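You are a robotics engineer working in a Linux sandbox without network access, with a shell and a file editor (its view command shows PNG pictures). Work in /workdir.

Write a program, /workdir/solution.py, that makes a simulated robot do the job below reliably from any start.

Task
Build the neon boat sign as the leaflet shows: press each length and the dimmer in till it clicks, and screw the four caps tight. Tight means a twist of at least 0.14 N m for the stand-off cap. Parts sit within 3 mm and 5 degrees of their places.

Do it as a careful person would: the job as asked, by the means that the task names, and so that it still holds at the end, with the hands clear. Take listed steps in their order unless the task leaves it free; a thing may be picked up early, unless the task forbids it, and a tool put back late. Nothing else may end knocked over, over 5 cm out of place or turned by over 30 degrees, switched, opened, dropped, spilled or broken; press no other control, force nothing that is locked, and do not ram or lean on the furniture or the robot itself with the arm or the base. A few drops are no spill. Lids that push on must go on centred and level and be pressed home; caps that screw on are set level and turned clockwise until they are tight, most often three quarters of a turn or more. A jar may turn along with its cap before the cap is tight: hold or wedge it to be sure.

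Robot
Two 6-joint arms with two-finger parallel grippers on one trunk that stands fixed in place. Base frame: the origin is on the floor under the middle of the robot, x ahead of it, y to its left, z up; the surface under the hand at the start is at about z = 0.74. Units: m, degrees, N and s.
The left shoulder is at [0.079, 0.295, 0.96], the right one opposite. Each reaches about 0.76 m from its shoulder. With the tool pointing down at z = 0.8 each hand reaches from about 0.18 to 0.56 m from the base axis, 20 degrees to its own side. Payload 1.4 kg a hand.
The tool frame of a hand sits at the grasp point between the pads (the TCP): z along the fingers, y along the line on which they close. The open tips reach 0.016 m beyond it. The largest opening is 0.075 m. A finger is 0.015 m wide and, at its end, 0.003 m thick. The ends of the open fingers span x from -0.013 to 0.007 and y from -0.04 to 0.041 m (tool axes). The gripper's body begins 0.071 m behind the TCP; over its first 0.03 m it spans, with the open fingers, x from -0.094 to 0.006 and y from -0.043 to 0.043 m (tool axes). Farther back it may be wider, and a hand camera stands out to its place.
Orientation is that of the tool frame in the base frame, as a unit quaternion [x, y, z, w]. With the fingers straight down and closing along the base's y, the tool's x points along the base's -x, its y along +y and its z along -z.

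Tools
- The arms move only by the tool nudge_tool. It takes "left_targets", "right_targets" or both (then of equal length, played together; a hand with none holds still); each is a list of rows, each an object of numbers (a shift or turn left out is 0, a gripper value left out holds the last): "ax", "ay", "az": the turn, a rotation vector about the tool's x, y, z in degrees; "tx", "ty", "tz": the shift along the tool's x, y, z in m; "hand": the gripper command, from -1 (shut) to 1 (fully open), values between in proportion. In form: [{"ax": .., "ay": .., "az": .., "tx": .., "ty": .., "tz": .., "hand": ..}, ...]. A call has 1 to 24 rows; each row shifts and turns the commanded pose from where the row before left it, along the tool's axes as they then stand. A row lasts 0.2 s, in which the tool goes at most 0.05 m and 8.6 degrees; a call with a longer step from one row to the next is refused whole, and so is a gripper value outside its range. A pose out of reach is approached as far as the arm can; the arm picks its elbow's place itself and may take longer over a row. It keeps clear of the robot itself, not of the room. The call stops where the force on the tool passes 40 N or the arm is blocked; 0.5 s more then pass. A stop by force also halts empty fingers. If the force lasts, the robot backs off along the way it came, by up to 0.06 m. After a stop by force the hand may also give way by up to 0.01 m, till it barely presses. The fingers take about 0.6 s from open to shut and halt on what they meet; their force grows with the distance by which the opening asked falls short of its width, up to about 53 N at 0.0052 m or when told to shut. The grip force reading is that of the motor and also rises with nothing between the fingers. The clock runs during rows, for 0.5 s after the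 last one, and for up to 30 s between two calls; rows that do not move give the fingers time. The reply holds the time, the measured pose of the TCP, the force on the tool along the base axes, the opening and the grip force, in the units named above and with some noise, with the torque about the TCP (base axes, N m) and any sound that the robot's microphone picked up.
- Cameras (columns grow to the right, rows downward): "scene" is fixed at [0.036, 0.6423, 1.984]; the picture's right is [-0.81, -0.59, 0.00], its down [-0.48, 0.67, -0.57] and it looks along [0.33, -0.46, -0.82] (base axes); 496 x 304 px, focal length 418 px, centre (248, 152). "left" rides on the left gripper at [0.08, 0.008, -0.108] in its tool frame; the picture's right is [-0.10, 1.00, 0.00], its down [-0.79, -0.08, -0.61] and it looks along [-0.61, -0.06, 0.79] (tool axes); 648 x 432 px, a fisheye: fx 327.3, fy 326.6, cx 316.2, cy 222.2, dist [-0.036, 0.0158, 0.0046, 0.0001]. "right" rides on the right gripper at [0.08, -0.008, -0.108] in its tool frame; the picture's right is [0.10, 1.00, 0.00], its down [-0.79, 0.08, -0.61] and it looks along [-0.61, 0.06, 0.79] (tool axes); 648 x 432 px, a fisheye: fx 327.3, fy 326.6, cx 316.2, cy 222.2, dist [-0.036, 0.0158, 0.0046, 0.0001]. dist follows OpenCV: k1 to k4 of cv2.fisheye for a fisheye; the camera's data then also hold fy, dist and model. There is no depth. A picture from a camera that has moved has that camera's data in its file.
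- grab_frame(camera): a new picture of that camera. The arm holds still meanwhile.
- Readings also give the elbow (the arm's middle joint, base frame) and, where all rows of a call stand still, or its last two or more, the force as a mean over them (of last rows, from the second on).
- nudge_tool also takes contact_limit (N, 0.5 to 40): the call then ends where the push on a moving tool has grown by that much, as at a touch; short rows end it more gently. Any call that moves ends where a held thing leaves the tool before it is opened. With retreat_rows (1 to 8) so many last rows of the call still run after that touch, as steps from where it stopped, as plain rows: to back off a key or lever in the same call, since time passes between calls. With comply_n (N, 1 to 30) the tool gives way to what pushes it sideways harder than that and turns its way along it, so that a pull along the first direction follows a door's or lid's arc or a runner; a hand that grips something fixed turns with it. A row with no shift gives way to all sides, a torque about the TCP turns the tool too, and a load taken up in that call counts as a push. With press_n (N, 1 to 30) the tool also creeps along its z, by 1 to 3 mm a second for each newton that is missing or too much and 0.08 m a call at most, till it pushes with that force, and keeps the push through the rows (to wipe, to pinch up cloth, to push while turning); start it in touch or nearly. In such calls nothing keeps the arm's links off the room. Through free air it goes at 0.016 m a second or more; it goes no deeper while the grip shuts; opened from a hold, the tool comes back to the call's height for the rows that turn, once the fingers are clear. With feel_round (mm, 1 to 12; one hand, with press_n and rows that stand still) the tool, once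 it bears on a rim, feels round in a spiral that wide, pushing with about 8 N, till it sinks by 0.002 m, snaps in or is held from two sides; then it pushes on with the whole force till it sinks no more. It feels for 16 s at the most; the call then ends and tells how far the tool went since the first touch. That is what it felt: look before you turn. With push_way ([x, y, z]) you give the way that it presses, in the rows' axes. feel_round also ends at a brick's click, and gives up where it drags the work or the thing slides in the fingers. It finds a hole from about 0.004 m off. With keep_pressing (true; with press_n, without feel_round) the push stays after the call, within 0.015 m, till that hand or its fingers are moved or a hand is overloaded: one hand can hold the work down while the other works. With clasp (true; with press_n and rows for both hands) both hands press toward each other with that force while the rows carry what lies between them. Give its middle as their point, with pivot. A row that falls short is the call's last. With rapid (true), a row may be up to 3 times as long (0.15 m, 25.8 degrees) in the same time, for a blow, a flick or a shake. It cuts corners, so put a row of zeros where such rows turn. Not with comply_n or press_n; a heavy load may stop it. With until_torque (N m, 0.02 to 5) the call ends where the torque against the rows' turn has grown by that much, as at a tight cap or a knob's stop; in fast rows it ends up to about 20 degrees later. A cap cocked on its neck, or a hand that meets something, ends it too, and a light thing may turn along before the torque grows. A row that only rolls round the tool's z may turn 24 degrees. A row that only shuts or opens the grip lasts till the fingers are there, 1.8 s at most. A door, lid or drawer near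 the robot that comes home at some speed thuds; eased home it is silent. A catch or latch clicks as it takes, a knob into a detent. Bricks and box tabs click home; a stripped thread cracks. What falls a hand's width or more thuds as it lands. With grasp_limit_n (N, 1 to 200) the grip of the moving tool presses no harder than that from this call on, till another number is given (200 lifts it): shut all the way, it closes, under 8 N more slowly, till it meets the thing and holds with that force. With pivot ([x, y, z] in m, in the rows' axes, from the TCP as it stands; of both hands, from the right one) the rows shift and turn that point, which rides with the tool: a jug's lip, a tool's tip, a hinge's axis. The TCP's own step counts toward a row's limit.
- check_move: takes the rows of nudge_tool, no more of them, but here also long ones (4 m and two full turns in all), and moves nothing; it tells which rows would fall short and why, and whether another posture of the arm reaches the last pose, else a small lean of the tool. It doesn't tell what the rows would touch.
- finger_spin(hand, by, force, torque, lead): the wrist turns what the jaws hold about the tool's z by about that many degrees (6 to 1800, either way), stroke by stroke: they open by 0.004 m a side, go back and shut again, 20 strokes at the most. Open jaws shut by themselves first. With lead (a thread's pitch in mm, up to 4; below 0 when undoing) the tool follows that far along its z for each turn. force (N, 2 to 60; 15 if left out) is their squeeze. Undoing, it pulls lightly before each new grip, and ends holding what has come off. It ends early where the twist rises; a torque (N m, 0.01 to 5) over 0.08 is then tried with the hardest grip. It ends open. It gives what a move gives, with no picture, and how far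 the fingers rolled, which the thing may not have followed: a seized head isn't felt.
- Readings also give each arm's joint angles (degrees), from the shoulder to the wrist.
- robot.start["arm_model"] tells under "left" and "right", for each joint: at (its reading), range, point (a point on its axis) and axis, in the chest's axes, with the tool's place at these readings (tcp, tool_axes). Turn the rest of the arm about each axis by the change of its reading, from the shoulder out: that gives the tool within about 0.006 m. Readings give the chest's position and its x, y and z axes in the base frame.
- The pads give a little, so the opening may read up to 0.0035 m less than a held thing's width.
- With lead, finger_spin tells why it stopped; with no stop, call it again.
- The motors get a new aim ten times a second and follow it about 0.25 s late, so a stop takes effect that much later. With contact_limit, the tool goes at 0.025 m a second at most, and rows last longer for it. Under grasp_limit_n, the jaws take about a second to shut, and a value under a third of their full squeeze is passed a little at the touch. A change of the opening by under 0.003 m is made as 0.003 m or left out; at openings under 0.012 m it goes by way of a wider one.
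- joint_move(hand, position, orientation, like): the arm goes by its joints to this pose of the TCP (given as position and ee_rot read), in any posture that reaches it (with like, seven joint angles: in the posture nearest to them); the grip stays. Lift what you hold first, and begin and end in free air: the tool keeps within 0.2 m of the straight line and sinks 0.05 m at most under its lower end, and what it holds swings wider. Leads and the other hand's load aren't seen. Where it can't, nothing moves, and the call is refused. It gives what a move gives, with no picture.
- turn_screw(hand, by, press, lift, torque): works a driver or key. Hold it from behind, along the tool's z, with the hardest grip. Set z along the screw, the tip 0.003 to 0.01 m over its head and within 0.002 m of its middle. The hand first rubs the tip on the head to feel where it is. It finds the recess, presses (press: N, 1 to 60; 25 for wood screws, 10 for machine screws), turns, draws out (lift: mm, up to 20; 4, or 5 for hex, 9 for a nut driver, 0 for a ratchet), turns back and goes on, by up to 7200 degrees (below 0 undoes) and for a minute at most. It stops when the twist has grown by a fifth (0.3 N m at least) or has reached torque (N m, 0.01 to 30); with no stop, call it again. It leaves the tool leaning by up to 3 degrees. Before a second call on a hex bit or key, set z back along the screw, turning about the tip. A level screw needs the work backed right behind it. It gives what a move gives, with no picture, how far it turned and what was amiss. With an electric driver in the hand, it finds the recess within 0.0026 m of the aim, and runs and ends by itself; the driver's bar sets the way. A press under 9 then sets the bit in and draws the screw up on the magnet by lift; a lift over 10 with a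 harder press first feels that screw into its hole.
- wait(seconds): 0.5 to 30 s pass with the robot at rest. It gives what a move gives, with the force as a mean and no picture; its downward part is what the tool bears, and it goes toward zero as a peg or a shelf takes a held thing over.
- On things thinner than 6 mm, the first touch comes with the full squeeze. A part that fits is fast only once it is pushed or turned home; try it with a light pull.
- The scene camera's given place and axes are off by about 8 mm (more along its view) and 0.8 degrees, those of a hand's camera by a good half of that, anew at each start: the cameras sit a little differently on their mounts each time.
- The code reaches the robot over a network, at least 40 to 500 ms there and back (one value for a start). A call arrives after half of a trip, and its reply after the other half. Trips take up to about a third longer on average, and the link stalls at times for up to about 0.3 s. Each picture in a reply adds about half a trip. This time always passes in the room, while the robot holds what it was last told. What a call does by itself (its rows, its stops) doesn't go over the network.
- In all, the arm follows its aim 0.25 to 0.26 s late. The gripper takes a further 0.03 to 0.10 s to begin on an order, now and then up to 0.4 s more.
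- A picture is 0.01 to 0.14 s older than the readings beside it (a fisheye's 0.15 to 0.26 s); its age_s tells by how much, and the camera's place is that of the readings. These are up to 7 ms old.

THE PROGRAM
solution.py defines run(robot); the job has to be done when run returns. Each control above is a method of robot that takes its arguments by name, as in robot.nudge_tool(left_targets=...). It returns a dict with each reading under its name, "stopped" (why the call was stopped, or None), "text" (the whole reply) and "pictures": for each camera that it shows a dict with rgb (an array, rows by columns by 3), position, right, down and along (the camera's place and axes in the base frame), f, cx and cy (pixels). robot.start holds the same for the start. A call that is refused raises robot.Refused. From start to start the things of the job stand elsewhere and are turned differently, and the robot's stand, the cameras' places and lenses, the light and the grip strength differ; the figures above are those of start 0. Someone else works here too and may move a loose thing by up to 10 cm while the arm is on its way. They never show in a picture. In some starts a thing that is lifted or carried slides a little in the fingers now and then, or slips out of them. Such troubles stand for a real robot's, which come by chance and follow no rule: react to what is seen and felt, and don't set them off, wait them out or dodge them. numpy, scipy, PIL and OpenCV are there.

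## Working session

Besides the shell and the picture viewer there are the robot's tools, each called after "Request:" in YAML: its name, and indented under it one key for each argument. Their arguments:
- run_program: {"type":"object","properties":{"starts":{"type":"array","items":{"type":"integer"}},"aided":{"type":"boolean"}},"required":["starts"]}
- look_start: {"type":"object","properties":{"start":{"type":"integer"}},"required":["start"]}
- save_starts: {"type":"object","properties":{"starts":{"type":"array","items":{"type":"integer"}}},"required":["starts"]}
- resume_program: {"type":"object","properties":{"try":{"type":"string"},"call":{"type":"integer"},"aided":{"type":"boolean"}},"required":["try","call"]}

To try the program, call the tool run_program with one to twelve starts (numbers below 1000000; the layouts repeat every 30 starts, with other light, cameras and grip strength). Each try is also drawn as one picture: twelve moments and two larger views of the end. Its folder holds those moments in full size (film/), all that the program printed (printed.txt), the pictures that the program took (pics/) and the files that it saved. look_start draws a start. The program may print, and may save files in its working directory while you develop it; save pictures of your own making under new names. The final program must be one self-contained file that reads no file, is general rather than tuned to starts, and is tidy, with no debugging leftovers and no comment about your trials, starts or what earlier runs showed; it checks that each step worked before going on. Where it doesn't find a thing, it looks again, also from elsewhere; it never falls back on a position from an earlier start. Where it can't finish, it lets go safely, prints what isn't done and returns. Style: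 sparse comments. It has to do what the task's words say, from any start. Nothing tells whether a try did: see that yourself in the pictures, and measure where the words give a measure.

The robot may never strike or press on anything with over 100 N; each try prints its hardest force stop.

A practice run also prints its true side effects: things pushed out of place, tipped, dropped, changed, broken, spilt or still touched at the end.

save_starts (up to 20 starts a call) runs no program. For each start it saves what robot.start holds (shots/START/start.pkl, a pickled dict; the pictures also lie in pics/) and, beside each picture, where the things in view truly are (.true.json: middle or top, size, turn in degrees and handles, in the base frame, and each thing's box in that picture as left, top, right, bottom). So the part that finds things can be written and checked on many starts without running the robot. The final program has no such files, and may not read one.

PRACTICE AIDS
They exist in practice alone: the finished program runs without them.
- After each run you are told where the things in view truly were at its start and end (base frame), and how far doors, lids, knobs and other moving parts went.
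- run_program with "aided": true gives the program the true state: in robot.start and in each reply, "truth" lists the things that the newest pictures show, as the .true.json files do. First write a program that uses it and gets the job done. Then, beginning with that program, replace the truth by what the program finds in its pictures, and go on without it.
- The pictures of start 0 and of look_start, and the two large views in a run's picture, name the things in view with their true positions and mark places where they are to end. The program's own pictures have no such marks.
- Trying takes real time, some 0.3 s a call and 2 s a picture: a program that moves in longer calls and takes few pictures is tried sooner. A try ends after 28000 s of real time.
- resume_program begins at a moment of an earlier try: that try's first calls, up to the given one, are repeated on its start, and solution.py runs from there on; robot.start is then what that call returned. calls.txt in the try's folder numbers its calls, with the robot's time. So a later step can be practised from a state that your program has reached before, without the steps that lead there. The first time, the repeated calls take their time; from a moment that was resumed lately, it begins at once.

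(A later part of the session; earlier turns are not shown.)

```bash
cd /workdir; ls; wc -l src/*; ls dev tmp | head -100
```

```text
__pycache__
dev
pics
runs
shots
solution.py
src
start0
tmp
   175 src/10_geom.py
   154 src/20_shapes.py
   434 src/30_vision.py
   288 src/40_arm.py
   156 src/50_bench.py
   243 src/60_plan.py
   134 src/70_hands.py
   345 src/80_work.py
   107 src/85_caps.py
   139 src/90_job.py
  2175 total
dev:
an.py
ba.py
base0.py
base1.py
brief.sh
build.py
cam.py
fing.py
fing2.py
harness.py
load.py
mock.py
plantest.py
replay.py
sub.py
truth.py
x1.py
x10.py
x11.py
x2.py
x3.py
x4.py
x5.py
x6.py
x7.py
x8.py
x9.py

tmp:
D.pkl
R_015_start0.pkl
R_015_start4.pkl
X0.pkl
a.png
a.py
b.png
ba.pkl
board0.png
board9.png
c.png
c1.py
c2.py
c3.py
c4.py
c5.py
c6.py
c7.py
calls.pkl
dbg.py
e1.py
e2.py
e3.py
e4.py
e5.py
ed1.py
f1.py
fric.pkl
h1.py
kcal.py
kcal2.py
kcal3.py
kcal4.py
kin.py
lay.py
log.txt
lying.pkl
m.png
m0
m2
m3
m4
m6
mont.py
mp.py
mp2.py
o1
o2
o4
o4.txt
p1.py
p1.txt
p2.py
p2.txt
pa.txt
pb.txt
prof
pt1.txt
pt2.txt
q.py
r1.py
r2.py
r3.py
rot.py
rp
s1.py
sc.py
src_015
src_016
src_016b
```

```bash
cd /workdir; cat src/10_geom.py src/20_shapes.py
```

```text
"""Builds the neon boat sign with two arms, working from the hand cameras."""
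import contextlib
import functools
import itertools

import cv2
import numpy as np
from scipy.spatial.transform import Rotation

TABLE_Z = 0.74
BOARD_Z = 0.7665
UP = np.array([0.0, 0.0, 1.0])
DOWN = np.diag([-1.0, 1.0, -1.0])
SIDE = {'left': 1, 'right': -1}


class Trouble(Exception):
    """A step did not work out; it may be tried again."""


# ---------------------------------------------------------------- geometry

def pose(rot=None, pos=(0.0, 0.0, 0.0)):
    rot, pos = np.eye(3) if rot is None else np.asarray(rot), np.asarray(pos, float)
    out = np.zeros(np.broadcast_shapes(rot.shape[:-2], pos.shape[:-1]) + (4, 4))
    out[..., :3, :3], out[..., :3, 3], out[..., 3, 3] = rot, pos, 1
    return out


def turn(axis, degrees):
    a = np.radians(degrees)
    i, j = (axis + 1) % 3, (axis + 2) % 3
    out = np.zeros(np.shape(a) + (3, 3))
    out[..., axis, axis] = 1
    out[..., i, i] = out[..., j, j] = np.cos(a)
    out[..., j, i], out[..., i, j] = np.sin(a), -np.sin(a)
    return out


def inv(m):
    rot = np.swapaxes(m[..., :3, :3], -1, -2)
    return pose(rot, -(rot @ m[..., :3, 3:])[..., 0])


def apply(m, points):
    points = np.asarray(points, float)
    if m.ndim == 2:
        return points @ m[:3, :3].T + m[:3, 3]
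    return points @ np.swapaxes(m[..., :3, :3], -1, -2) + m[..., None, :3, 3]


def twist(x):
    return pose(Rotation.from_rotvec(x[3:]).as_matrix(), x[:3])


def untwist(m):
    return np.concatenate([m[..., :3, 3], Rotation.from_matrix(m[..., :3, :3]).as_rotvec()], -1)


def shifted(m, offset):
    out = np.array(m)
    out[..., :3, 3] += offset
    return out


def flat_pose(x, y, z, yaw):
    return pose(turn(2, yaw), np.stack(np.broadcast_arrays(x, y, z), -1))


def yaw_of(m):
    return np.degrees(np.arctan2(m[..., 1, 0], m[..., 0, 0]))


def unit(v):
    return v / np.maximum(np.linalg.norm(v, axis=-1, keepdims=True), 1e-12)


def norm(v):
    return np.linalg.norm(v, axis=-1)


def angle_between(a, b):
    return np.degrees(np.arccos(np.clip(np.sum(unit(a) * unit(b), -1), -1, 1)))


def blend(a, b, count):
    """Poses on the straight way from a to b, without a."""
    t = np.arange(1, count + 1)[:, None] / count
    spin = untwist(inv(a) @ b)[3:]
    return pose(a[:3, :3] @ Rotation.from_rotvec(spin * t).as_matrix(), a[:3, 3] + t * (b[:3, 3] - a[:3, 3]))


def grid(*axes):
    return np.stack(np.meshgrid(*axes, indexing='ij'), -1).reshape(-1, len(axes))


# ---------------------------------------------------------------- kinematics

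JOINT_AXES = (2, 1, 1, 1, 2, 0)
LINKS = ((0.02, 0, 0), (0, 0, 0.264), (0.245, 0, 0.06), (0.0741, 0, 0), (0, 0, 0))
FLANGE = pose([[0, 0, 1], [0, 1, 0], [-1, 0, 0]], (0.1663, 0, -0.044))
LINK_MASSES = ((1, 1.47, (0, 0, 0.13)), (2, 0.98, (0.12, 0, 0.055)), (3, 0.47, (0.055, 0, 0.03)),
               (4, 0.4, (0, 0, 0)), (5, 0.75, (0.07, 0, -0.01)))
HAND_BALLS = np.array([(0.063, 0, -0.115, 0.039), (-0.03, 0, -0.057, 0.08)])  # centre and radius
BASE_CORNER = (0.158, 0.425, 0.845)


def arm_root(hand):
    return np.array([0.06, 0.3 * SIDE[hand], 0.96])


def link_frames(hand, q):
    frames = [pose(turn(2, q[..., 0]), arm_root(hand))]
    for j in range(1, 6):
        frames.append(frames[-1] @ pose(turn(JOINT_AXES[j], q[..., j]), LINKS[j - 1]))
    return frames


def forward(hand, q):
    return link_frames(hand, q)[-1] @ FLANGE


def inverse(hand, m):
    """Joint angles for tool poses; NaN where the arm is too short."""
    rot = m[..., :3, :3]
    wrist = m[..., :3, 3] - 0.1663 * rot[..., 2] - 0.044 * rot[..., 0] - arm_root(hand)
    q1 = np.degrees(np.arctan2(wrist[..., 1], wrist[..., 0]))
    local = turn(2, -q1) @ rot
    q5 = np.degrees(np.arcsin(np.clip(local[..., 1, 2], -1, 1)))
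    pitch = np.arctan2(-local[..., 2, 2], local[..., 0, 2])
    rest = turn(2, -q5) @ turn(1, -np.degrees(pitch)) @ local
    q6 = np.degrees(np.arctan2(rest[..., 2, 1], rest[..., 1, 1]))
    out = np.hypot(wrist[..., 0], wrist[..., 1]) - 0.02 - 0.0741 * np.cos(pitch)
    high = wrist[..., 2] + 0.0741 * np.sin(pitch)
    a, b, d = 0.264, np.hypot(0.245, 0.06), np.hypot(out, high)
    with np.errstate(invalid='ignore'):
        q2 = np.degrees(np.arctan2(out, high) - np.arccos((a * a + d * d - b * b) / (2 * a * d)))
        q3 = np.degrees(np.pi / 2 - np.arccos((a * a + b * b - d * d) / (2 * a * b)) + np.arctan2(0.06, 0.245))
    return np.stack([q1, q2, q3, np.degrees(pitch) - q2 - q3, q5, q6], -1)


def jacobian(hand, q, point=None):
    """Rows: shift of the point (m) and turn (rad) for one radian of each joint."""
    frames = link_frames(hand, q)
    point = (frames[-1] @ FLANGE)[..., :3, 3] if point is None else point
    axes = [f[..., :3, a] for f, a in zip(frames, JOINT_AXES)]
    return np.stack([np.concatenate([np.cross(a, point - f[..., :3, 3]), a], -1) for a, f in zip(axes, frames)], -1)


def off_body(hand, q):
    """The room between the hand and the robot's base or the arm's post, as the robot itself reckons it."""
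    balls = apply(forward(hand, q), HAND_BALLS[:, :3])
    base, post = norm((abs(balls) - BASE_CORNER).clip(0)), norm(balls[..., :2] - arm_root(hand)[:2]) - 0.053
    return (np.minimum(base, post) - HAND_BALLS[:, 3]).min(-1)


def weight_torque(hand, q):
    frames = link_frames(hand, q)
    torque, mass, moment = np.zeros(np.shape(q)), 0.0, 0.0
    for j, m, centre in LINK_MASSES[::-1]:
        mass += m
        moment = moment + m * (frames[j][..., :3, :3] @ np.array(centre, float) + frames[j][..., :3, 3])
        lever, axis = moment - mass * frames[j][..., :3, 3], frames[j][..., :3, JOINT_AXES[j]]
        torque[..., j] = 9.81 * (lever[..., 0] * axis[..., 1] - lever[..., 1] * axis[..., 0])
    return torque


def read_joints(hand, reply):
    """Joint readings, sharpened by the finer reading of the tool's position."""
    j, side = reply[hand + '_joint angles'], SIDE[hand]
    q = np.array([-side * j[0], j[1], j[3] - 90, j[4], side * (j[5] - 90), -side * j[6]])
    jac = np.radians(jacobian(hand, q)[:3])
    miss = np.array(reply[hand + '_position']) - forward(hand, q)[:3, 3]
    return q + jac.T @ np.linalg.solve(jac @ jac.T + np.eye(3) * 0.002 ** 2, miss)

# ---------------------------------------------------------------- the kit (mm; board: x right, y up)

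MM = 0.001
BOARD_HALF = np.array([0.18, 0.135])
CLIP_HEIGHT, SEAT_HEIGHT = 0.0105, 0.002
STUDS = grid((160, -160), (-115, 115))
D_SECTION = np.array([(-6, 4.5), (-6, 0), (-2, 0), (2, 0), (6, 0), (6, 4.5)]
                     + [(6 * np.cos(a), 9 + 6 * np.sin(a)) for a in np.linspace(0, np.pi, 9)]) * MM


def resample(line, step):
    run = np.concatenate([[0], np.cumsum(norm(np.diff(line, axis=0)))])
    at = np.linspace(0, run[-1], max(int(round(run[-1] / step)), 1) + 1)
    return np.stack([np.interp(at, run, column) for column in line.T], 1)


def filleted(corners, radius):
    corners = np.array(corners, float)
    out = [corners[0]]
    for a, b, c in zip(corners, corners[1:], corners[2:]):
        u, v = unit(a - b), unit(c - b)
        half = np.arccos(u @ v) / 2
        centre = b + unit(u + v) * radius / np.sin(half)
        spokes = [b + w * radius / np.tan(half) - centre for w in (u, v)]
        out += list(centre + radius * unit(np.linspace(*spokes, 16)))
    return np.array(out + [corners[-1]])


def tangents(line):
    return unit(np.gradient(line, axis=0))


def sweep(line, section):
    across = np.cross(UP, tangents(line))
    return line[:, None] + across[:, None] * section[:, :1] + UP * section[:, 1:]


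class Shape:
    """A solid made of rings, resting on z = 0, with the line along which it can be gripped."""

    def __init__(self, name, colour, rings, line, width, turns=(0,)):
        self.name, self.colour, self.rings, self.line, self.width, self.turns = name, colour, rings, line, width, turns
        self.points = rings.reshape(-1, 3)
        self.height, self.radius = self.points[:, 2].max(), norm(self.points[:, :2]).max()
        self.upright, self.on_side, self.core = self, None, rings[2:-2].mean(1)
        along, around = np.diff(rings, axis=0), np.roll(rings, -1, 1) - rings
        faces = unit(np.cross(around[:-1] + around[1:], along + np.roll(along, -1, 1)))
        edges = [(rings[:-1] + along / 2, along, faces, np.roll(faces, 1, 1))]
        for end, sign in ((0, -1), (-1, 1)):
            lid = np.broadcast_to(sign * unit(along[end].mean(0)), faces[end].shape)
            edges.append((rings[end] + around[end] / 2, around[end], faces[end], lid))
        self.edges = [np.concatenate([e[i].reshape(-1, 3) for e in edges]) for i in range(4)]
        self.end = np.repeat([0, 1, 2], [e[0].size // 3 for e in edges])

    def outline(self, eye):
        """Points of the silhouette seen from the eye, the outward directions there, and the end that each is on."""
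        at, along, first, second = self.edges
        rim = np.sum((eye - at) * first, 1) * np.sum((eye - at) * second, 1) < 0
        at, out = at[rim], unit(np.cross(along[rim], eye - at[rim]))
        out *= np.sign(np.sum(out * (first + second)[rim], 1, keepdims=True))
        core = self.core - eye
        free = np.all(norm(core) ** 2 - (unit(at + 0.0015 * out - eye) @ core.T) ** 2 > 0.006 ** 2, 1)
        return at[free], out[free], self.end[rim][free]

    def squashed(self, grasp, scale):
        """The shape as it looks when it gives between the pads."""
        rings = apply(grasp, apply(inv(grasp), self.rings) * (1, scale, 1))
        return Shape(self.name, self.colour, rings, self.line, self.width)


def make_length(name, colour, path, turns=(0,)):
    line = resample(np.c_[path, np.zeros(len(path))] * MM, 0.004)
    shape = Shape(name, colour, sweep(line, D_SECTION), line, 0.012, turns)
    if len(path) == 2:
        foot_to_the_left = pose(turn(0, 90), (0, 0.0075, 0.006))
        shape.on_side = Shape(name, colour, apply(foot_to_the_left, shape.rings), line, 0.015)
        shape.on_side.upright = shape
    return shape


def make_straight(name, colour, length):
    return make_length(name, colour, [(-length / 2, 0), (length / 2, 0)], (0, 180))


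def make_dimmer():
    line = np.linspace((-0.025, 0, 0), (0.025, 0, 0), 13)
    section = resample(np.array([(-13, 0), (13, 0), (13, 15), (-13, 15), (-13, 0)]) * MM, 0.0041)[:-1]
    return Shape('dimmer', 'grey', sweep(line, section), line, 0.026, (0, 180))


def make_cap():
    rim = turn(2, np.arange(0, 360, 7.5)) @ (0.012, 0, 0)
    return Shape('cap', 'steel', rim + np.linspace(0, 0.012, 3)[:, None, None] * UP, np.zeros((1, 3)), 0.024, range(0, 360, 15))


def make_stud():
    rim = turn(2, np.arange(0, 360, 30)) @ (MM, 0, 0)
    rings = np.array([radius * rim + z * MM * UP for radius, z in ((3.2, -2), (3.2, 2), (3.2, 5.8), (2, 7))])
    return Shape('stud', 'steel', rings, np.zeros((1, 3)), 0.0064)


STUD = make_stud()


class Place:
    """Where a part belongs on the board, and the clips that take it."""

    def __init__(self, shape, x, y, clips=(), yaw=0):
        self.shape, self.seat = shape, flat_pose(x * MM, y * MM, SEAT_HEIGHT, yaw)
        self.clips, self.state, self.part = np.reshape(clips, (-1, 2)) * MM, 'empty', None
        self.turned, self.tries = 0, 0


def make_places():
    """The leaflet's steps, in their order."""
    u, a = np.linspace(-58, 58, 117), np.linspace(0, np.pi, 90)
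    wave = make_length('wave', 'blue', np.c_[u, 4.9 * np.sin(u * np.pi / 29)], (0, 180))
    hull = make_length('hull', 'red', filleted([(-82, 15), (-56, -15), (56, -15), (82, 15)], 18))
    jib = make_length('jib', 'green', filleted([(28, 44), (-34, -44), (28, -44)], 9))
    mainsail = make_length('mainsail', 'pink', filleted([(-32, 49), (38, -49), (-32, -49)], 9))
    sun = make_length('sun', 'orange', np.c_[40 * np.cos(a), 40 * np.sin(a) - 20])
    gull = make_length('gull', 'white', filleted([(-24, 7.5), (0, -8), (24, 7.5)], 9))
    cap = make_cap()
    return [Place(wave, -70, -108, [(-29, 0), (29, 0)]), Place(wave, 70, -108, [(-29, 0), (29, 0)]),
            Place(hull, -60, -59, [(-42, -15), (42, -15)]),
            Place(make_straight('deck line', 'white', 104), -60, -41, [(-34.5, 0), (34.5, 0)]),
            Place(make_straight('mast', 'white', 140), -60, 48, [(-49, 0), (30.5, 0)], 90),
            Place(make_straight('pennant', 'red', 36), -25, 113, [(0, 0)]),
            Place(jib, -114, 32, [(17.5, 28.5), (6, -44)]),
            Place(mainsail, -2, 37, [(-19.5, 31.5), (-7.5, -49)]),
            Place(make_straight('horizon', 'purple', 112), 108, -22, [(-28, 0), (28, 0)]),
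            Place(sun, 108, 16, [(-30, 6.7), (30, 6.7)]),
            Place(make_straight('long gleam', 'yellow', 72), 108, -50, [(-24.5, 0), (24.5, 0)]),
            Place(make_straight('short gleam', 'yellow', 40), 108, -78, [(0, 0)]),
            Place(gull, 52, 100.5, [(-14.6, 1), (14.6, 1)]), Place(gull, 112, 74.4, [(-14.6, 1), (14.6, 1)]),
            Place(make_dimmer(), -150, 58, [(0, 0)], 90)] + [Place(cap, x, y, [(0, 0)]) for x, y in STUDS]


# ---------------------------------------------------------------- the hand (tool frame)

MOUNT = {'left': pose(Rotation.from_matrix([[-0.0972, -0.7871, -0.6091], [0.9953, -0.0768, -0.0596],
                                            [0.0002, -0.6121, 0.7908]]).as_matrix(), (0.0798, 0.0079, -0.1073)),
         'right': pose(Rotation.from_matrix([[0.0978, -0.787, -0.6091], [0.9952, 0.0773, 0.06],
                                             [-0.0002, -0.6121, 0.7908]]).as_matrix(), (0.0799, -0.0079, -0.1073))}
FINGER_CORNERS = np.array([
    [(5.94, 0, 16), (6.41, 2.37, 16), (6.41, 7.23, -11.49), (6.51, 23.21, -50), (-4.49, -0.82, 16), (-46.71, 1.56, -31.18)],
    [(5.25, 0, 16), (6.62, 2.87, 16), (6.34, 7.87, -11.12), (6.62, 23.69, -50), (-4.43, -0.13, 16), (-46.81, 2.18, -31.08)]]) * MM
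FINGER_RINGS = np.array([[(6.4, 0, z), (6.4, thick, z), (back, thick, z), (back, 0, z)] for z, thick, back in
                         ((16, 2.7, -4.5), (-11.3, 7.6, -29), (-31, 15.6, -47), (-50, 23.5, -52), (-71, 24, -52))]) * MM
WIDE_OPEN = 0.075


def finger(points, side, opening):
    return (points + np.array([0, opening / 2, 0])) * np.array([1, side, 1])
```

```bash
cd /workdir; cat src/40_arm.py
```

```text
# ---------------------------------------------------------------- the arms

# Joint offsets (degrees), then shift and turn of the arm's root and of its flange.
ERROR_MEAN = np.r_[np.zeros(8), -0.003, 0, -0.014, np.zeros(7)]
ERROR_SPREAD = np.r_[0.4, 0.6, 0.6, 2.5, 2, 0.7, np.array([9, 4, 3]) * MM, np.radians([0.2, 0.5, 0.5]),
                     np.array([8, 5, 7]) * MM, np.radians([0.7, 0.9, 4.5])]
SAG = np.array([0, 0.045, 0.022, 0.254, 0.607, 0])  # degrees per N m
BACKLASH = np.array([0.177, 0.097, 0.035, 0.057, 0.108, 0.066])
STIFFNESS = np.radians([80, 80, 80, 10, 10, 10])  # N m per degree
BIAS = np.array([0, -0.22, 0.05, -0.2, 0.04, 0])  # the middle of a joint's friction, degrees
JITTER = np.array([0.06, 0.14, 0.22, 0.13, 0.08, 0.1])  # how exactly a joint stops after a run
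STICK = np.array([0.12, 0.17, 0.5, 0.15, 0.16, 0.1])  # and after a small step
LOW, HIGH = np.array([-100, -70, -68, -84, -78, -113]), np.array([100, 108, 74, 84, 78, 113])
ACROSS = 72  # how far an arm may swing in front of the trunk
SUBSETS, SHOULDER = grid(*[(0, 1)] * 6), np.eye(6)[1]
MOST_LEAD = 9.9  # a joint that is led farther counts as blocked
PUSHES = grid(*[np.linspace(-0.35, 0.35, 15)] * 2, (-1,))
TOLERANCE = np.array([0.0005, 0.0005, 0.0012])
LOOSE = np.diag(1 / np.r_[0.001, 0.001, 0.001, np.radians([2.5, 2.5, 2])])


def sag(hand, q):
    torque = weight_torque(hand, q)
    return SAG * torque + np.array([0, 0, 0, 0.16, 0, 0]) * np.tanh(torque / 0.1)


def true_tool(hand, errors, sagged):
    root = pose(None, arm_root(hand))
    return root @ twist(errors[6:12]) @ inv(root) @ forward(hand, sagged + errors[:6]) @ twist(errors[12:])


class Arm:
    """One arm: knows its true pose from its calibration, and steers its joints through their friction."""

    def __init__(self, robot, hand):
        self.robot, self.hand = robot, hand
        self.errors, self.mount, self.gain = ERROR_MEAN.copy(), MOUNT[hand], np.ones(3)
        self.aim, self.adrift, self.sound = read_joints(hand, robot.start), True, ''
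        self.low, self.high, self.trails = LOW.copy(), HIGH.copy(), np.zeros((2, 6, 3)).tolist()
        (self.low if hand == 'left' else self.high)[0] = -SIDE[hand] * ACROSS
        self.read(robot.start)

    def band(self, q):
        """How far a joint's reading trails its aim."""
        load = abs(weight_torque(self.hand, q))
        return np.array([0.35, 0.06, 1.1, 1.12, 1.03, 0.8]) + load * (0, 0.15, 0, 0, 0, 0)

    def read(self, reply):
        reading = read_joints(self.hand, reply)
        self.q = reading - BACKLASH * np.clip(1.3 * (self.aim - reading) / self.band(reading), -1, 1)
        self.width, self.force = reply[self.hand + '_width'], np.array(reply[self.hand + '_ft_force'])
        self.reply = reply

    def tool_at(self, q):
        return true_tool(self.hand, self.errors, q + sag(self.hand, q))

    @property
    def tool(self):
        return self.tool_at(self.q)

    @property
    def clicked(self):
        return 'snap' in self.sound

    def sagged_joints(self, tools):
        root = pose(None, arm_root(self.hand))
        nominal = (root @ inv(twist(self.errors[6:12])) @ inv(root)) @ tools @ inv(twist(self.errors[12:]))
        return inverse(self.hand, nominal) - self.errors[:6]

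    def joints(self, tools):
        """Joint angles for true tool poses; NaN for those out of reach."""
        sagged = self.sagged_joints(tools)
        q = sagged - sag(self.hand, sagged - sag(self.hand, sagged))
        q[~np.all((q > self.low) & (q < self.high), -1)] = np.nan
        return q

    def near(self, tool, offset):
        """The shifted pose, leaned so that the sticky elbow need not turn on the way between the two."""
        q = self.sagged_joints(tool)
        leans = Rotation.from_rotvec(np.outer(np.linspace(-0.06, 0.06, 41), turn(2, np.nan_to_num(q[0]))[:, 1]))
        tools = pose(leans.as_matrix() @ tool[:3, :3], tool[:3, 3] + offset)
        bend = abs(self.joints(tools)[:, 2] - self.joints(tool)[2])
        return shifted(tool, offset) if np.isnan(bend).all() else tools[np.nanargmin(bend)]

    def send(self, aims, opening=None, opening_row=0, **options):
        """Plays joint aims as rows. A call that is cut short raises Trouble."""
        if self.adrift:
            self.jump(self.aim)
        rows, last = [], self.aim
        for aim in aims:
            for count in range(1, 200):
                poses = forward(self.hand, np.linspace(last, aim, count + 1))
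                steps = untwist(inv(poses[:-1]) @ poses[1:])
                if norm(steps[:, :3]).max() < 0.048 and norm(steps[:, 3:]).max() < np.radians(8.4):
                    break
            rows += [dict(zip(('tx', 'ty', 'tz', 'ax', 'ay', 'az'), map(float, (*s[:3], *np.degrees(s[3:]))))) for s in steps]
            last = aim
        if opening is not None:
            rows[opening_row]['hand'] = float(np.clip(2 * opening / WIDE_OPEN - 1, -1, 1))
        self.aim = last
        for first in range(0, len(rows), 24):
            try:
                reply = self.robot.nudge_tool(**{self.hand + '_targets': rows[first:first + 24]}, **options)
            except self.robot.Refused as refusal:
                reply = dict(self.reply, stopped=str(refusal), text='')
            self.sound += reply['text']
            if reply['stopped'] or 'out of reach' in reply['text']:
                self.aim, self.adrift = read_joints(self.hand, reply), True
                self.read(reply)
                raise Trouble(reply['stopped'] or 'a pose is out of reach')
        self.read(reply)

    def jump(self, q):
        """Moves by an absolute command, which also makes the aim known again."""
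        tool, side = forward(self.hand, q), SIDE[self.hand]
        like = [-side * q[0], q[1], 0, q[2] + 90, q[3], side * q[4] + 90, -side * q[5]]
        self.adrift = False
        try:
            reply = self.robot.joint_move(hand=self.hand, position=tool[:3, 3].tolist(), like=[float(a) for a in like],
                                          orientation=Rotation.from_matrix(tool[:3, :3]).as_quat().tolist())
        except self.robot.Refused:
            return
        self.aim = q
        self.sound += reply['text']
        self.read(reply)

    def lead(self, q, way):
        """The aim, less the angle, at which joints that turn this way come to rest."""
        back, forth = np.array([[np.median(seen[-25:]) for seen in side] for side in self.trails])
        return BIAS + way * (self.band(q) + BACKLASH) + (1 - way) / 2 * back + (1 + way) / 2 * forth

    def learn_friction(self, step):
        trail = self.aim - self.q - BIAS - np.sign(step) * (self.band(self.q) + BACKLASH)
        for j in np.flatnonzero((abs(step) > 1.2) & (abs(trail) < 0.8)):
            self.trails[int(step[j] > 0)][j].append(trail[j])

    def glide(self, path, opening=None, **options):
        """Follows joint poses, each joint led by its friction, and slows down at the end."""
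        if not len(path) or np.isnan(path).any():
            raise Trouble('a pose is out of reach')
        aims, last, lead = [], self.q, self.aim - self.q
        for q in path:
            lead = np.where(abs(q - last) > 0.3, self.lead(q, np.sign(q - last)), lead)
            aims.append(q + lead)
            last, step = q, q - last
        longest = max(abs(step).max(), 0.1)
        ending = [aims[-1] - step * rest / longest for rest in (5, 2, 0.6, 0, 0) if rest < longest]
        self.send(aims[:-1] + ending, opening, **options)
        self.learn_friction(step)
        self.adrift = abs(self.q - last).max() > 2.5
        if self.adrift: log('  ADRIFT',self.q-last) #dbg

    def miss(self, tool, q=None):
        now = self.tool_at(self.q if q is None else q)
        return np.r_[tool[:3, 3] - now[:3, 3], Rotation.from_matrix(tool[:3, :3] @ now[:3, :3].T).as_rotvec()]

    def step_to(self, tool, weights):
        """A joint move to a nearby pose, leaving still those joints whose jitter would do more harm than good."""
        def solve(parts, miss):
            return np.linalg.solve(np.swapaxes(parts, -1, -2) @ parts + np.eye(6) * 0.01, (miss @ parts)[..., None])[..., 0]

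        jac, miss = weights @ np.radians(jacobian(self.hand, self.q)), weights @ self.miss(tool)
        steps = solve(jac * SUBSETS[:, None], miss)
        jitter = np.where(abs(steps) > 1.2, JITTER, STICK) * SUBSETS * norm(jac.T)
        best = (norm(steps @ jac.T - miss) ** 2 + norm(jitter) ** 2).argmin()
        step = steps[best] + solve(jac * SUBSETS[best], weights @ self.miss(tool, self.q + steps[best]))
        return step * SUBSETS[best]

    def creep(self, step):
        """A short, slow move: takes up the slack in the joints that have to turn, then turns them together."""
        if not np.all((self.q + step > self.low - 2) & (self.q + step < self.high + 2)):
            raise Trouble('a pose is out of reach')
        way, middle = np.sign(step), self.lead(self.q, 0)
        start = self.q + np.where(way == 0, middle + 0.85 * (self.aim - self.q - middle), self.lead(self.q, way))
        start = np.where((way * (self.aim - start) > 0) & (abs(step) < 0.5), self.aim, start)
        aims = np.linspace(start, start + step, int(abs(step).max() / 1.2) + 2)
        self.send([*aims[int(abs(start - self.aim).max() < 0.6):], aims[-1]])
        self.learn_friction(step)

    def ease(self, tool, weights=LOOSE):
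        self.creep(self.step_to(tool, weights))

    def settle(self, tool, weights=LOOSE, within=1.8, tries=4):
        """Creeps up on a nearby pose, till the weighted miss is small enough."""
        for _ in range(tries):
            if abs(weights @ self.miss(tool)).max() < within or not self.step_to(tool, weights).any():
                break
            self.ease(tool, weights)

    def nod(self, q, depth):
        """The turn of the shoulder alone that lowers the tool so far: the one move that keeps to its line."""
        return SHOULDER * np.degrees(depth / -jacobian(self.hand, q)[2, 1])

    def raised(self, tool, height):
        q = self.joints(tool)
        if np.isnan(q).any():
            raise Trouble('a pose is out of reach')
        return self.tool_at(q - self.nod(q, height))

    def sink_to(self, tool, beyond):
        self.creep(self.nod(self.q, beyond - self.miss(tool)[2]))

    def aiming_weights(self, points):
        """Weighs a miss by what it does to these points, and hardly at all along the way that the shoulder lowers them."""
        levers = np.asarray(points) - self.tool[:3, 3]
        shifts = [np.c_[np.eye(3), np.cross(np.eye(3), lever).T] / TOLERANCE[:, None] for lever in levers]
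        weights = np.concatenate(shifts + [np.eye(6)[3:] / np.radians(2)])
        way = unit(weights @ jacobian(self.hand, self.q)[:, 1])
        return weights - 0.7 * np.outer(way, way @ weights)

    def pushes(self, q, point, slants=PUSHES):
        """For pushes of various slants: the joints' leads for each newton downward, and the most newtons to be had."""
        leads = slants @ jacobian(self.hand, q, point)[..., :3, :] / STIFFNESS
        return leads, MOST_LEAD / abs(leads).max(-1)

    def push(self, point, force):
        """Bears down on what the hand touches, at a slant if need be; tells whether the joints had that much to give."""
        leads, most = self.pushes(self.q, point)
        best = (np.minimum(most, force) - 8 * norm(PUSHES[:, :2]) ** 2).argmax()
        aim = self.q + leads[best] * min(most[best], force)
        self.send([*np.linspace(self.aim, aim, int(abs(aim - self.aim).max() / 2.5) + 2)[1:], aim])
        log('    push %.0f of %.0f slant'%(force,most[best]),PUSHES[best,:2],'F',self.force,'lead',self.aim-self.q,'w %.1f'%(self.width*1000),'snap' in self.sound) #dbg
        return most[best] >= force

    def grip(self, opening, **options):
        """Takes the strain off the joints, then moves the fingers."""
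        try:
            self.send([self.q + self.lead(self.q, 0)] * 2, opening, -1, **options)
        except Trouble:
            self.send([self.aim], opening, **options)

    def look(self):
        reply = self.robot.grab_frame(camera=self.hand)
        shot, self.sound = reply['pictures'][self.hand], self.sound + reply['text']
        self.gain = table_gain(shot['rgb'], self.gain)
        picture = Picture(shot, self.gain, self.mount, self.width)
        picture.q, picture.hand = self.q, self.hand
        picture.place(self.tool)
        return picture


class Calibration:
    """Finds the arms' errors and the board's place from pictures of the board."""

    def __init__(self, arms):
        self.arms, self.views, self.board = arms, [], flat_pose(0.45, 0, BOARD_Z, 90)

    def add(self, picture, fit):
        if not self.views:
            self.board = flat_pose(*fit.pose[:2, 3], BOARD_Z, yaw_of(fit.pose))
        floor = np.diag(np.r_[[0.0003] * 3, np.radians([0.07] * 3)] ** 2)
        weight = np.linalg.cholesky(np.linalg.inv(np.linalg.inv(fit.information + np.eye(6) * 10) + floor)).T
        self.views.append([picture.hand, picture.q + sag(picture.hand, picture.q), inv(fit.pose) @ picture.camera, weight])
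        self.solve(3 if len(self.views) < 20 else 1)

    def move_board(self, seen):
        board = flat_pose(*seen[:2, 3], BOARD_Z, yaw_of(seen))
        for view in self.views:
            view[2] = inv(board) @ self.board @ view[2]
        self.board = board

    def solve(self, rounds):
        groups = {hand: [np.array(c) for c in zip(*(v[1:] for v in self.views if v[0] == hand))] for hand in self.arms}

        def misses(hand, errors, board):
            q, cameras, weights = groups[hand]
            seen = cameras @ inv(self.arms[hand].mount)
            modelled = inv(flat_pose(*board[:2], BOARD_Z, board[2])) @ true_tool(hand, errors, q)
            spin = Rotation.from_matrix(modelled[:, :3, :3] @ np.swapaxes(seen[:, :3, :3], 1, 2)).as_rotvec()
            return (weights @ np.c_[modelled[:, :3, 3] - seen[:, :3, 3], spin][..., None])[..., 0]

        spread = np.r_[ERROR_SPREAD, ERROR_SPREAD, 0.1, 0.1, 20]
        for _ in range(rounds):
            x = np.concatenate([arm.errors for arm in self.arms.values()] + [self.board[:2, 3], [yaw_of(self.board)]])
            normal, gradient = np.eye(39), (x - np.r_[ERROR_MEAN, ERROR_MEAN, x[36:]]) / spread
            for number, hand in enumerate(self.arms):
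                if not groups[hand]:
                    continue
                own = np.r_[18 * number:18 * number + 18, 36:39]
                values = np.array([misses(hand, v[:18], v[18:]) for v in x[own] + np.r_[[np.zeros(21)], np.diag(spread[own]) * 1e-4]])
                trust = np.repeat(1 / (1 + norm(values[0]) ** 2 / 100), 6)
                jac = (values[1:] - values[0]).reshape(21, -1) / 1e-4
                normal[np.ix_(own, own)] += (jac * trust) @ jac.T
                gradient[own] += (jac * trust) @ values[0].ravel()
            x -= np.linalg.solve(normal, gradient) * spread
            for number, arm in enumerate(self.arms.values()):
                arm.errors = x[18 * number:18 * number + 18]
            self.board = flat_pose(*x[36:38], BOARD_Z, x[38])
```

```bash
cd /workdir; cat src/60_plan.py
```

```text
# ---------------------------------------------------------------- planning grasps

PITCHES = (-30, -15, 0, 12, 24, 33, 41, 47, 52)
PAD = np.array([(x, 0, z) for x, z in grid(np.arange(-20, 6.5, 0.5), np.arange(0, 16.1, 0.5)) if x > -4.5 - 0.9 * (16 - z)]) * MM
GAP = 0.0045  # between an open finger and the part
HOVER = 0.04
DRAG = np.array([0, 0.026, -0.007])  # rolls a length from its side onto its foot


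class Grasps:
    """Tool poses in a part's frame, before and after the fingers have squared it up, with openings and costs."""

    def __init__(self, shape, askew=False):
        rolls, skews = ((0, -10, 10, -20, 20), (0, -16, 16, -30, 30)) if askew else ((0,), (0,))
        if len(shape.line) == 1:
            sites, headings, skews = np.zeros((15, 3)), np.arange(0, 180, 12), (0,)
        else:
            line = resample(shape.line, 0.002)
            picks = np.unique(np.linspace(2, len(line) - 3, min(len(line) - 4, 25)).round().astype(int))
            sites, headings = line[picks], np.degrees(np.arctan2(*tangents(line)[picks, 1::-1].T))
        tips = (0.0025, 0.0058) if shape.radius < 0.04 else (0.0025,)
        site, about, pitch, roll, skew, tip = grid(range(len(sites)), (0, 180), PITCHES, rolls, skews, tips).T
        self.sites, headings, slant = sites[site.astype(int)], headings[site.astype(int)], np.sin(np.radians(abs(roll)))
        self.opening = (shape.width + 0.011 * np.sin(np.radians(abs(skew)))) / np.cos(np.radians(skew)) + 2 * GAP
        tip = np.maximum(tip, 0.0012 + ((self.opening - shape.width) / 2 + 0.0027) * slant)
        middles = {}
        for angle in PITCHES:
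            pad = PAD @ (turn(1, -angle) @ DOWN).T
            middles[angle] = pad[pad[:, 2] < pad[:, 2].min() + 0.0065, 0].mean(), pad[:, 2].min()
        ahead, lowest = np.array([middles[angle] for angle in pitch]).T
        rise = (tip + shape.width / 2 * slant - 0.007) / np.cos(np.radians(roll)) - lowest
        centre = pose(turn(2, headings), self.sites + 0.007 * UP)
        hand = pose(turn(2, about)) @ pose(turn(1, -pitch) @ DOWN, np.c_[-ahead, 0 * rise, rise])
        self.tools, self.squared = centre @ pose(turn(2, skew) @ turn(0, roll)) @ hand, centre @ hand
        off_centre = norm(self.sites - shape.line.mean(0))
        self.cost = (((pitch - 5) / 38) ** 2 + 2 * (pitch > 50) + (tip > 0.0055) + (skew / 14) ** 2 + (roll / 9) ** 2
                     + (off_centre / 0.06) ** 2 + grip_flaws(shape, self.sites))
        self.cost[tip + shape.width * slant > max(shape.height - 0.0045, 0.0075)] = np.inf  # the upper finger would miss


def grip_flaws(shape, sites):
    """Costs for gripping in a tight bend or at the very end."""
    if len(shape.line) == 1:
        return 0
    line = resample(shape.line, 0.002)
    near = norm(sites[:, None] - line) < 0.008
    along = tangents(line)
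    bend = np.array([angle_between(along[n][0], along[n][-1]) for n in near])
    return (bend / 40) ** 2 + 0.25 * (8 - near.sum(1)).clip(0) ** 1.5


grasps_for = functools.cache(Grasps)


@functools.cache
def touches_for(shape):
    """Poses in which the shut fingertips lie on a length's upper side, and leave it room to roll."""
    heading, pitch, along = grid(np.arange(0, 360, 15), PITCHES, (-0.3, 0, 0.3)).T
    rot = turn(2, heading) @ turn(1, -pitch) @ DOWN
    points = apply(pose(rot), fingers(0))
    flat, early, late = (points @ turn(0, -angle)[:, 2] for angle in (0, 20, 60))
    rows, corner = np.arange(len(rot)), early.argmin(1)
    clear = (flat.min(1) > flat[rows, corner] - 0.001) & (late.min(1) > late[rows, corner] - 0.001)
    spots = np.c_[along * shape.line[-1, 0], 0.001 + 0.0025 * rot[:, 1, 0].clip(0), np.full(len(rot), 0.012)]
    tools = pose(rot, spots - points[rows, corner])
    return tools[clear], (((pitch - 5) / 38) ** 2 + 2 * abs(along))[clear]


@functools.cache
def pokes(opening):
    """Poses in which the fingertips stand about the origin; open ones stand on the x axis."""
    heading, pitch = grid((90, 270) if opening else np.arange(0, 360, 15), PITCHES).T
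    rot = turn(2, heading) @ turn(1, -pitch) @ DOWN
    lowest = [p[p[:, 2] < p[:, 2].min() + 0.0005].mean(0) for p in apply(pose(rot), fingers(opening))]
    return pose(rot, -np.array(lowest)), (pitch / 30) ** 2


def ways_to_press(place):
    """Openings, and frames on a part's top, for pressing it from above: with a finger at each clip, or with both at one point."""
    shape = place.shape
    a, b = place.clips if len(place.clips) == 2 else 0.72 * shape.line[[0, -1], :2]
    middle = shape.line[norm(shape.line[:, :2] - (a + b) / 2).argmin(), :2]
    ways = [(min(norm(b - a) - 0.003, WIDE_OPEN), (a + b) / 2), *[(0, middle)] * int(norm(middle - (a + b) / 2) < 0.005), (0, a), (0, b)]
    return [(opening, flat_pose(*at, shape.height, np.degrees(np.arctan2(*(b - a)[::-1])))) for opening, at in ways]


def weakness(arm, tools, wanted):
    """A cost for poses in which the arm cannot press hard."""
    cost, slants = np.zeros(wanted.shape), grid(*[(-0.25, 0, 0.25)] * 2, (-1,))
    most = arm.pushes(arm.sagged_joints(tools[wanted]), tools[wanted][:, :3, 3], slants)[1].max(-1)
    cost[wanted] = ((30 - most).clip(0) / 7) ** 2
    return cost


def strain(arm, tools, lift=HOVER):
    """A cost for joints near their limits and a hand near the body, at the poses or above them; infinite out of reach."""
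    cost = 0
    for q in (arm.sagged_joints(tools), arm.sagged_joints(shifted(tools, lift * UP))):
        margin = np.nan_to_num(np.minimum(q - arm.low, arm.high - q), nan=-1)
        near = np.sum((1 - margin / (12, 12, 22, 12, 12, 12)).clip(0) ** 2, -1)
        room = np.where(margin.min(-1) > 3, 1.0, 0.0)
        close = (room > 0) & (tools[..., 0, 3] < 0.36)
        room[close] = off_body(arm.hand, q[close])
        cost = np.maximum(cost, np.where(room > 0.008, 4 * near + (q[..., 5] / 130) ** 2 + 200 * (0.022 - room).clip(0), np.inf))
    return cost


def clearances(relief, arm, tools, openings, wanted):
    """The hand's clearance at the wanted poses, each with its opening."""
    room = np.full(wanted.shape, -1.0)
    openings = np.broadcast_to(openings, wanted.shape)
    for opening in np.unique(openings[wanted]):
        chosen = wanted & (openings == opening)
        room[chosen] = relief.clearance(arm, tools[chosen], opening)
    return room


def rate(relief, arm, tools, openings):
    cost = strain(arm, tools)
    return np.where(clearances(relief, arm, tools, openings, np.isfinite(cost)) > 0.0005, cost, np.inf)


def rate_seats(bench, relief, arm, place, holds):
    """For tool poses in the part's frame: the cost of seating it, the part's pose there, and how far short of home it stays."""
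    shape = place.shape
    yaw, lean = grid(shape.turns, (0, -5, 5, -10, 10, -16, 16, -23, 23) if shape.on_side else (0,)).T
    slope = np.sin(np.radians(lean))
    seats = bench.board @ place.seat @ pose(turn(2, yaw)) @ pose(turn(0, lean), np.c_[0 * slope, 3 * slope, 6 * abs(slope)] * MM)
    tools = seats @ holds[:, None]
    cost = strain(arm, tools) + 0.8 * (lean != 0) + (lean / 9) ** 2
    room = np.minimum(*(clearances(relief, arm, tools, shape.width + gap, np.isfinite(cost)) for gap in (0, 0.006)))
    short = (0.0008 - room).clip(0)
    cost = np.where(short < 0.0075, cost + (short > 0) + (short / 0.004) ** 2 + weakness(arm, tools, short < 0.0075), np.inf)
    best = cost.argmin(1)
    rows = np.arange(len(holds))
    return cost[rows, best], seats[best], short[rows, best]


def lever(place, sites):
    """How far a grip lies from the line between the clips."""
    return norm(sites[:, None, :2] - np.linspace(place.clips[0], place.clips[-1], 7)[2:-2]).min(1)


def diverse(cost, grasps, count):
    """Indices of cheap grasps that differ from one another."""
    chosen, cost = [], cost.copy()
    while len(chosen) < count and np.isfinite(cost.min()):
        chosen.append(cost.argmin())
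        alike = np.einsum('ij,nij->n', grasps.tools[chosen[-1], :3, :3], grasps.tools[:, :3, :3]) > 2.9
        cost[alike] += 1.5
        cost[chosen[-1]] = np.inf
    return chosen


def set_down(shape, hold):
    """The tool's pose, from a spot on the table, at which the held part or a finger meets the table."""
    points = np.r_[shape.points, apply(hold, fingers(shape.width + 0.003))]
    return shifted(hold, -points[:, 2].min() * UP)


class Move:
    """What an arm is to do with a loose part: 'seat' it, 'roll' it onto its foot, or 'carry' it to a spot on the table."""

    def __init__(self, kind, cost, arm, thing, hold, squared=None, opening=0, spot=None):
        self.kind, self.cost, self.arm, self.thing = kind, cost, arm, thing
        self.hold, self.squared, self.opening, self.spot = hold, squared, opening, spot


def cheapest(moves):
    return min((move for move in moves if move and np.isfinite(move.cost)), key=lambda move: move.cost, default=None)


class Planner:
    """Plans the next move that brings a loose part to its place."""

    def __init__(self, bench, arms, thing, place, failed=()):
        self.bench, self.arms, self.thing, self.place, self.failed = bench, arms, thing, place, failed
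        self.relief, self.emptied = Relief(bench), Relief(bench, thing)
        self.final = grasps_for(place.shape)
        self.seat_costs = {arm: self.final.cost + self.seating(arm) for arm in arms}

    def seating(self, arm):
        cost = rate_seats(self.bench, self.relief, arm, self.place, self.final.tools)[0]
        return cost + (lever(self.place, self.final.sites) / 0.025) ** 2

    def repeats(self, arm, holds):
        """A cost for holds like those that have failed."""
        gaps = [untwist(inv(move.hold) @ holds) / np.repeat((0.02, 0.4), 3) for move in self.failed if move.arm is arm]
        return sum(1.5 * np.exp(-norm(gap) ** 2) for gap in gaps)

    def best(self):
        if self.thing.shape is not self.place.shape:
            return self.roll(self.thing.pose) or self.carry(False)
        direct = None if is_raised(self.thing.pose) else cheapest(map(self.direct, self.arms))
        if direct and direct.cost < min(cost.min() for cost in self.seat_costs.values()) + 3.5:
            return direct
        return cheapest([direct, self.carry(True)]) or self.carry(False)

    def direct(self, arm):
        cost = rate(self.relief, arm, self.thing.pose @ self.final.tools, self.final.opening)
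        cost += self.seat_costs[arm] + self.repeats(arm, self.final.tools)
        best = cost.argmin()
        return Move('seat', cost[best], arm, self.thing, self.final.tools[best], self.final.squared[best], self.final.opening[best])

    def roll(self, lies):
        shape = self.thing.shape
        swept = apply(lies, shape.line[:, None] + np.outer(np.arange(0, 0.026, 0.004), (0, 1, 0)))
        if self.emptied.room_below(self.emptied.fine, swept.reshape(-1, 3)) < -0.002 or not self.bench.is_on_table(swept):
            return None
        holds, cost = touches_for(shape)
        tools = lies @ np.array([shifted(holds, t * DRAG) for t in (0, 0.5, 1, 1.2)])
        costs = {arm: cost + rate(self.emptied, arm, tools, 0).max(0) + self.repeats(arm, holds) for arm in self.arms}
        return cheapest(Move('roll', c.min(), arm, self.thing, holds[c.argmin()]) for arm, c in costs.items())

    def carry(self, last):
        """A move on the table: the last one before seating, or else one toward a handier spot."""
        shape, (spots, crowded) = self.thing.shape, self.bench.free_spots(self.thing.shape, self.thing)
        finals = [(arm, i) for arm in self.arms for i in diverse(self.seat_costs[arm], self.final, 4)]
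        if not finals or not len(spots):
            return None
        if last:
            after = np.array([self.seat_costs[arm][i] + strain(arm, spots @ self.final.tools[i]) for arm, i in finals])
        else:
            root = arm_root(min(finals, key=lambda f: self.seat_costs[f[0]][f[1]])[0].hand)
            after = (abs(norm(spots[:, :2, 3] - root[:2]) - 0.36)[None] / 0.05) ** 1.5
        worth = after.min(0) + crowded + 2 * norm(spots[:, :2, 3] - self.thing.pose[:2, 3])
        order = np.argsort(worth)[:np.isfinite(worth).sum()]
        spots, worth, follow = spots[order], worth[order], after.argmin(0)[order]
        grasps, options = grasps_for(shape, True), []
        for arm in self.arms:
            picks = rate(self.relief, arm, self.thing.pose @ grasps.tools, grasps.opening)
            picks += grasps.cost + self.repeats(arm, grasps.tools)
            for index in diverse(picks, grasps, 4):
                hold = set_down(shape, grasps.squared[index])
                cost = picks[index] + worth + strain(arm, spots @ hold)
                options += [(cost[s], arm, index, hold, s) for s in np.argsort(cost)[:150] if np.isfinite(cost[s])]
        for cost, arm, index, hold, s in sorted(options, key=lambda o: o[0]):
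            checks = [(arm, hold)] + [(a, self.final.tools[i]) for a, i in finals[follow[s]:follow[s] + last]]
            if (all(self.emptied.clearance(a, shifted(spots[s] @ h, MM * UP), shape.width + 0.01) > 0 for a, h in checks)
                    and (shape is shape.upright or self.roll(spots[s]))):
                return Move('carry', cost + 2.5, arm, self.thing, grasps.tools[index], grasps.squared[index],
                            grasps.opening[index], spots[s])
        return None
```

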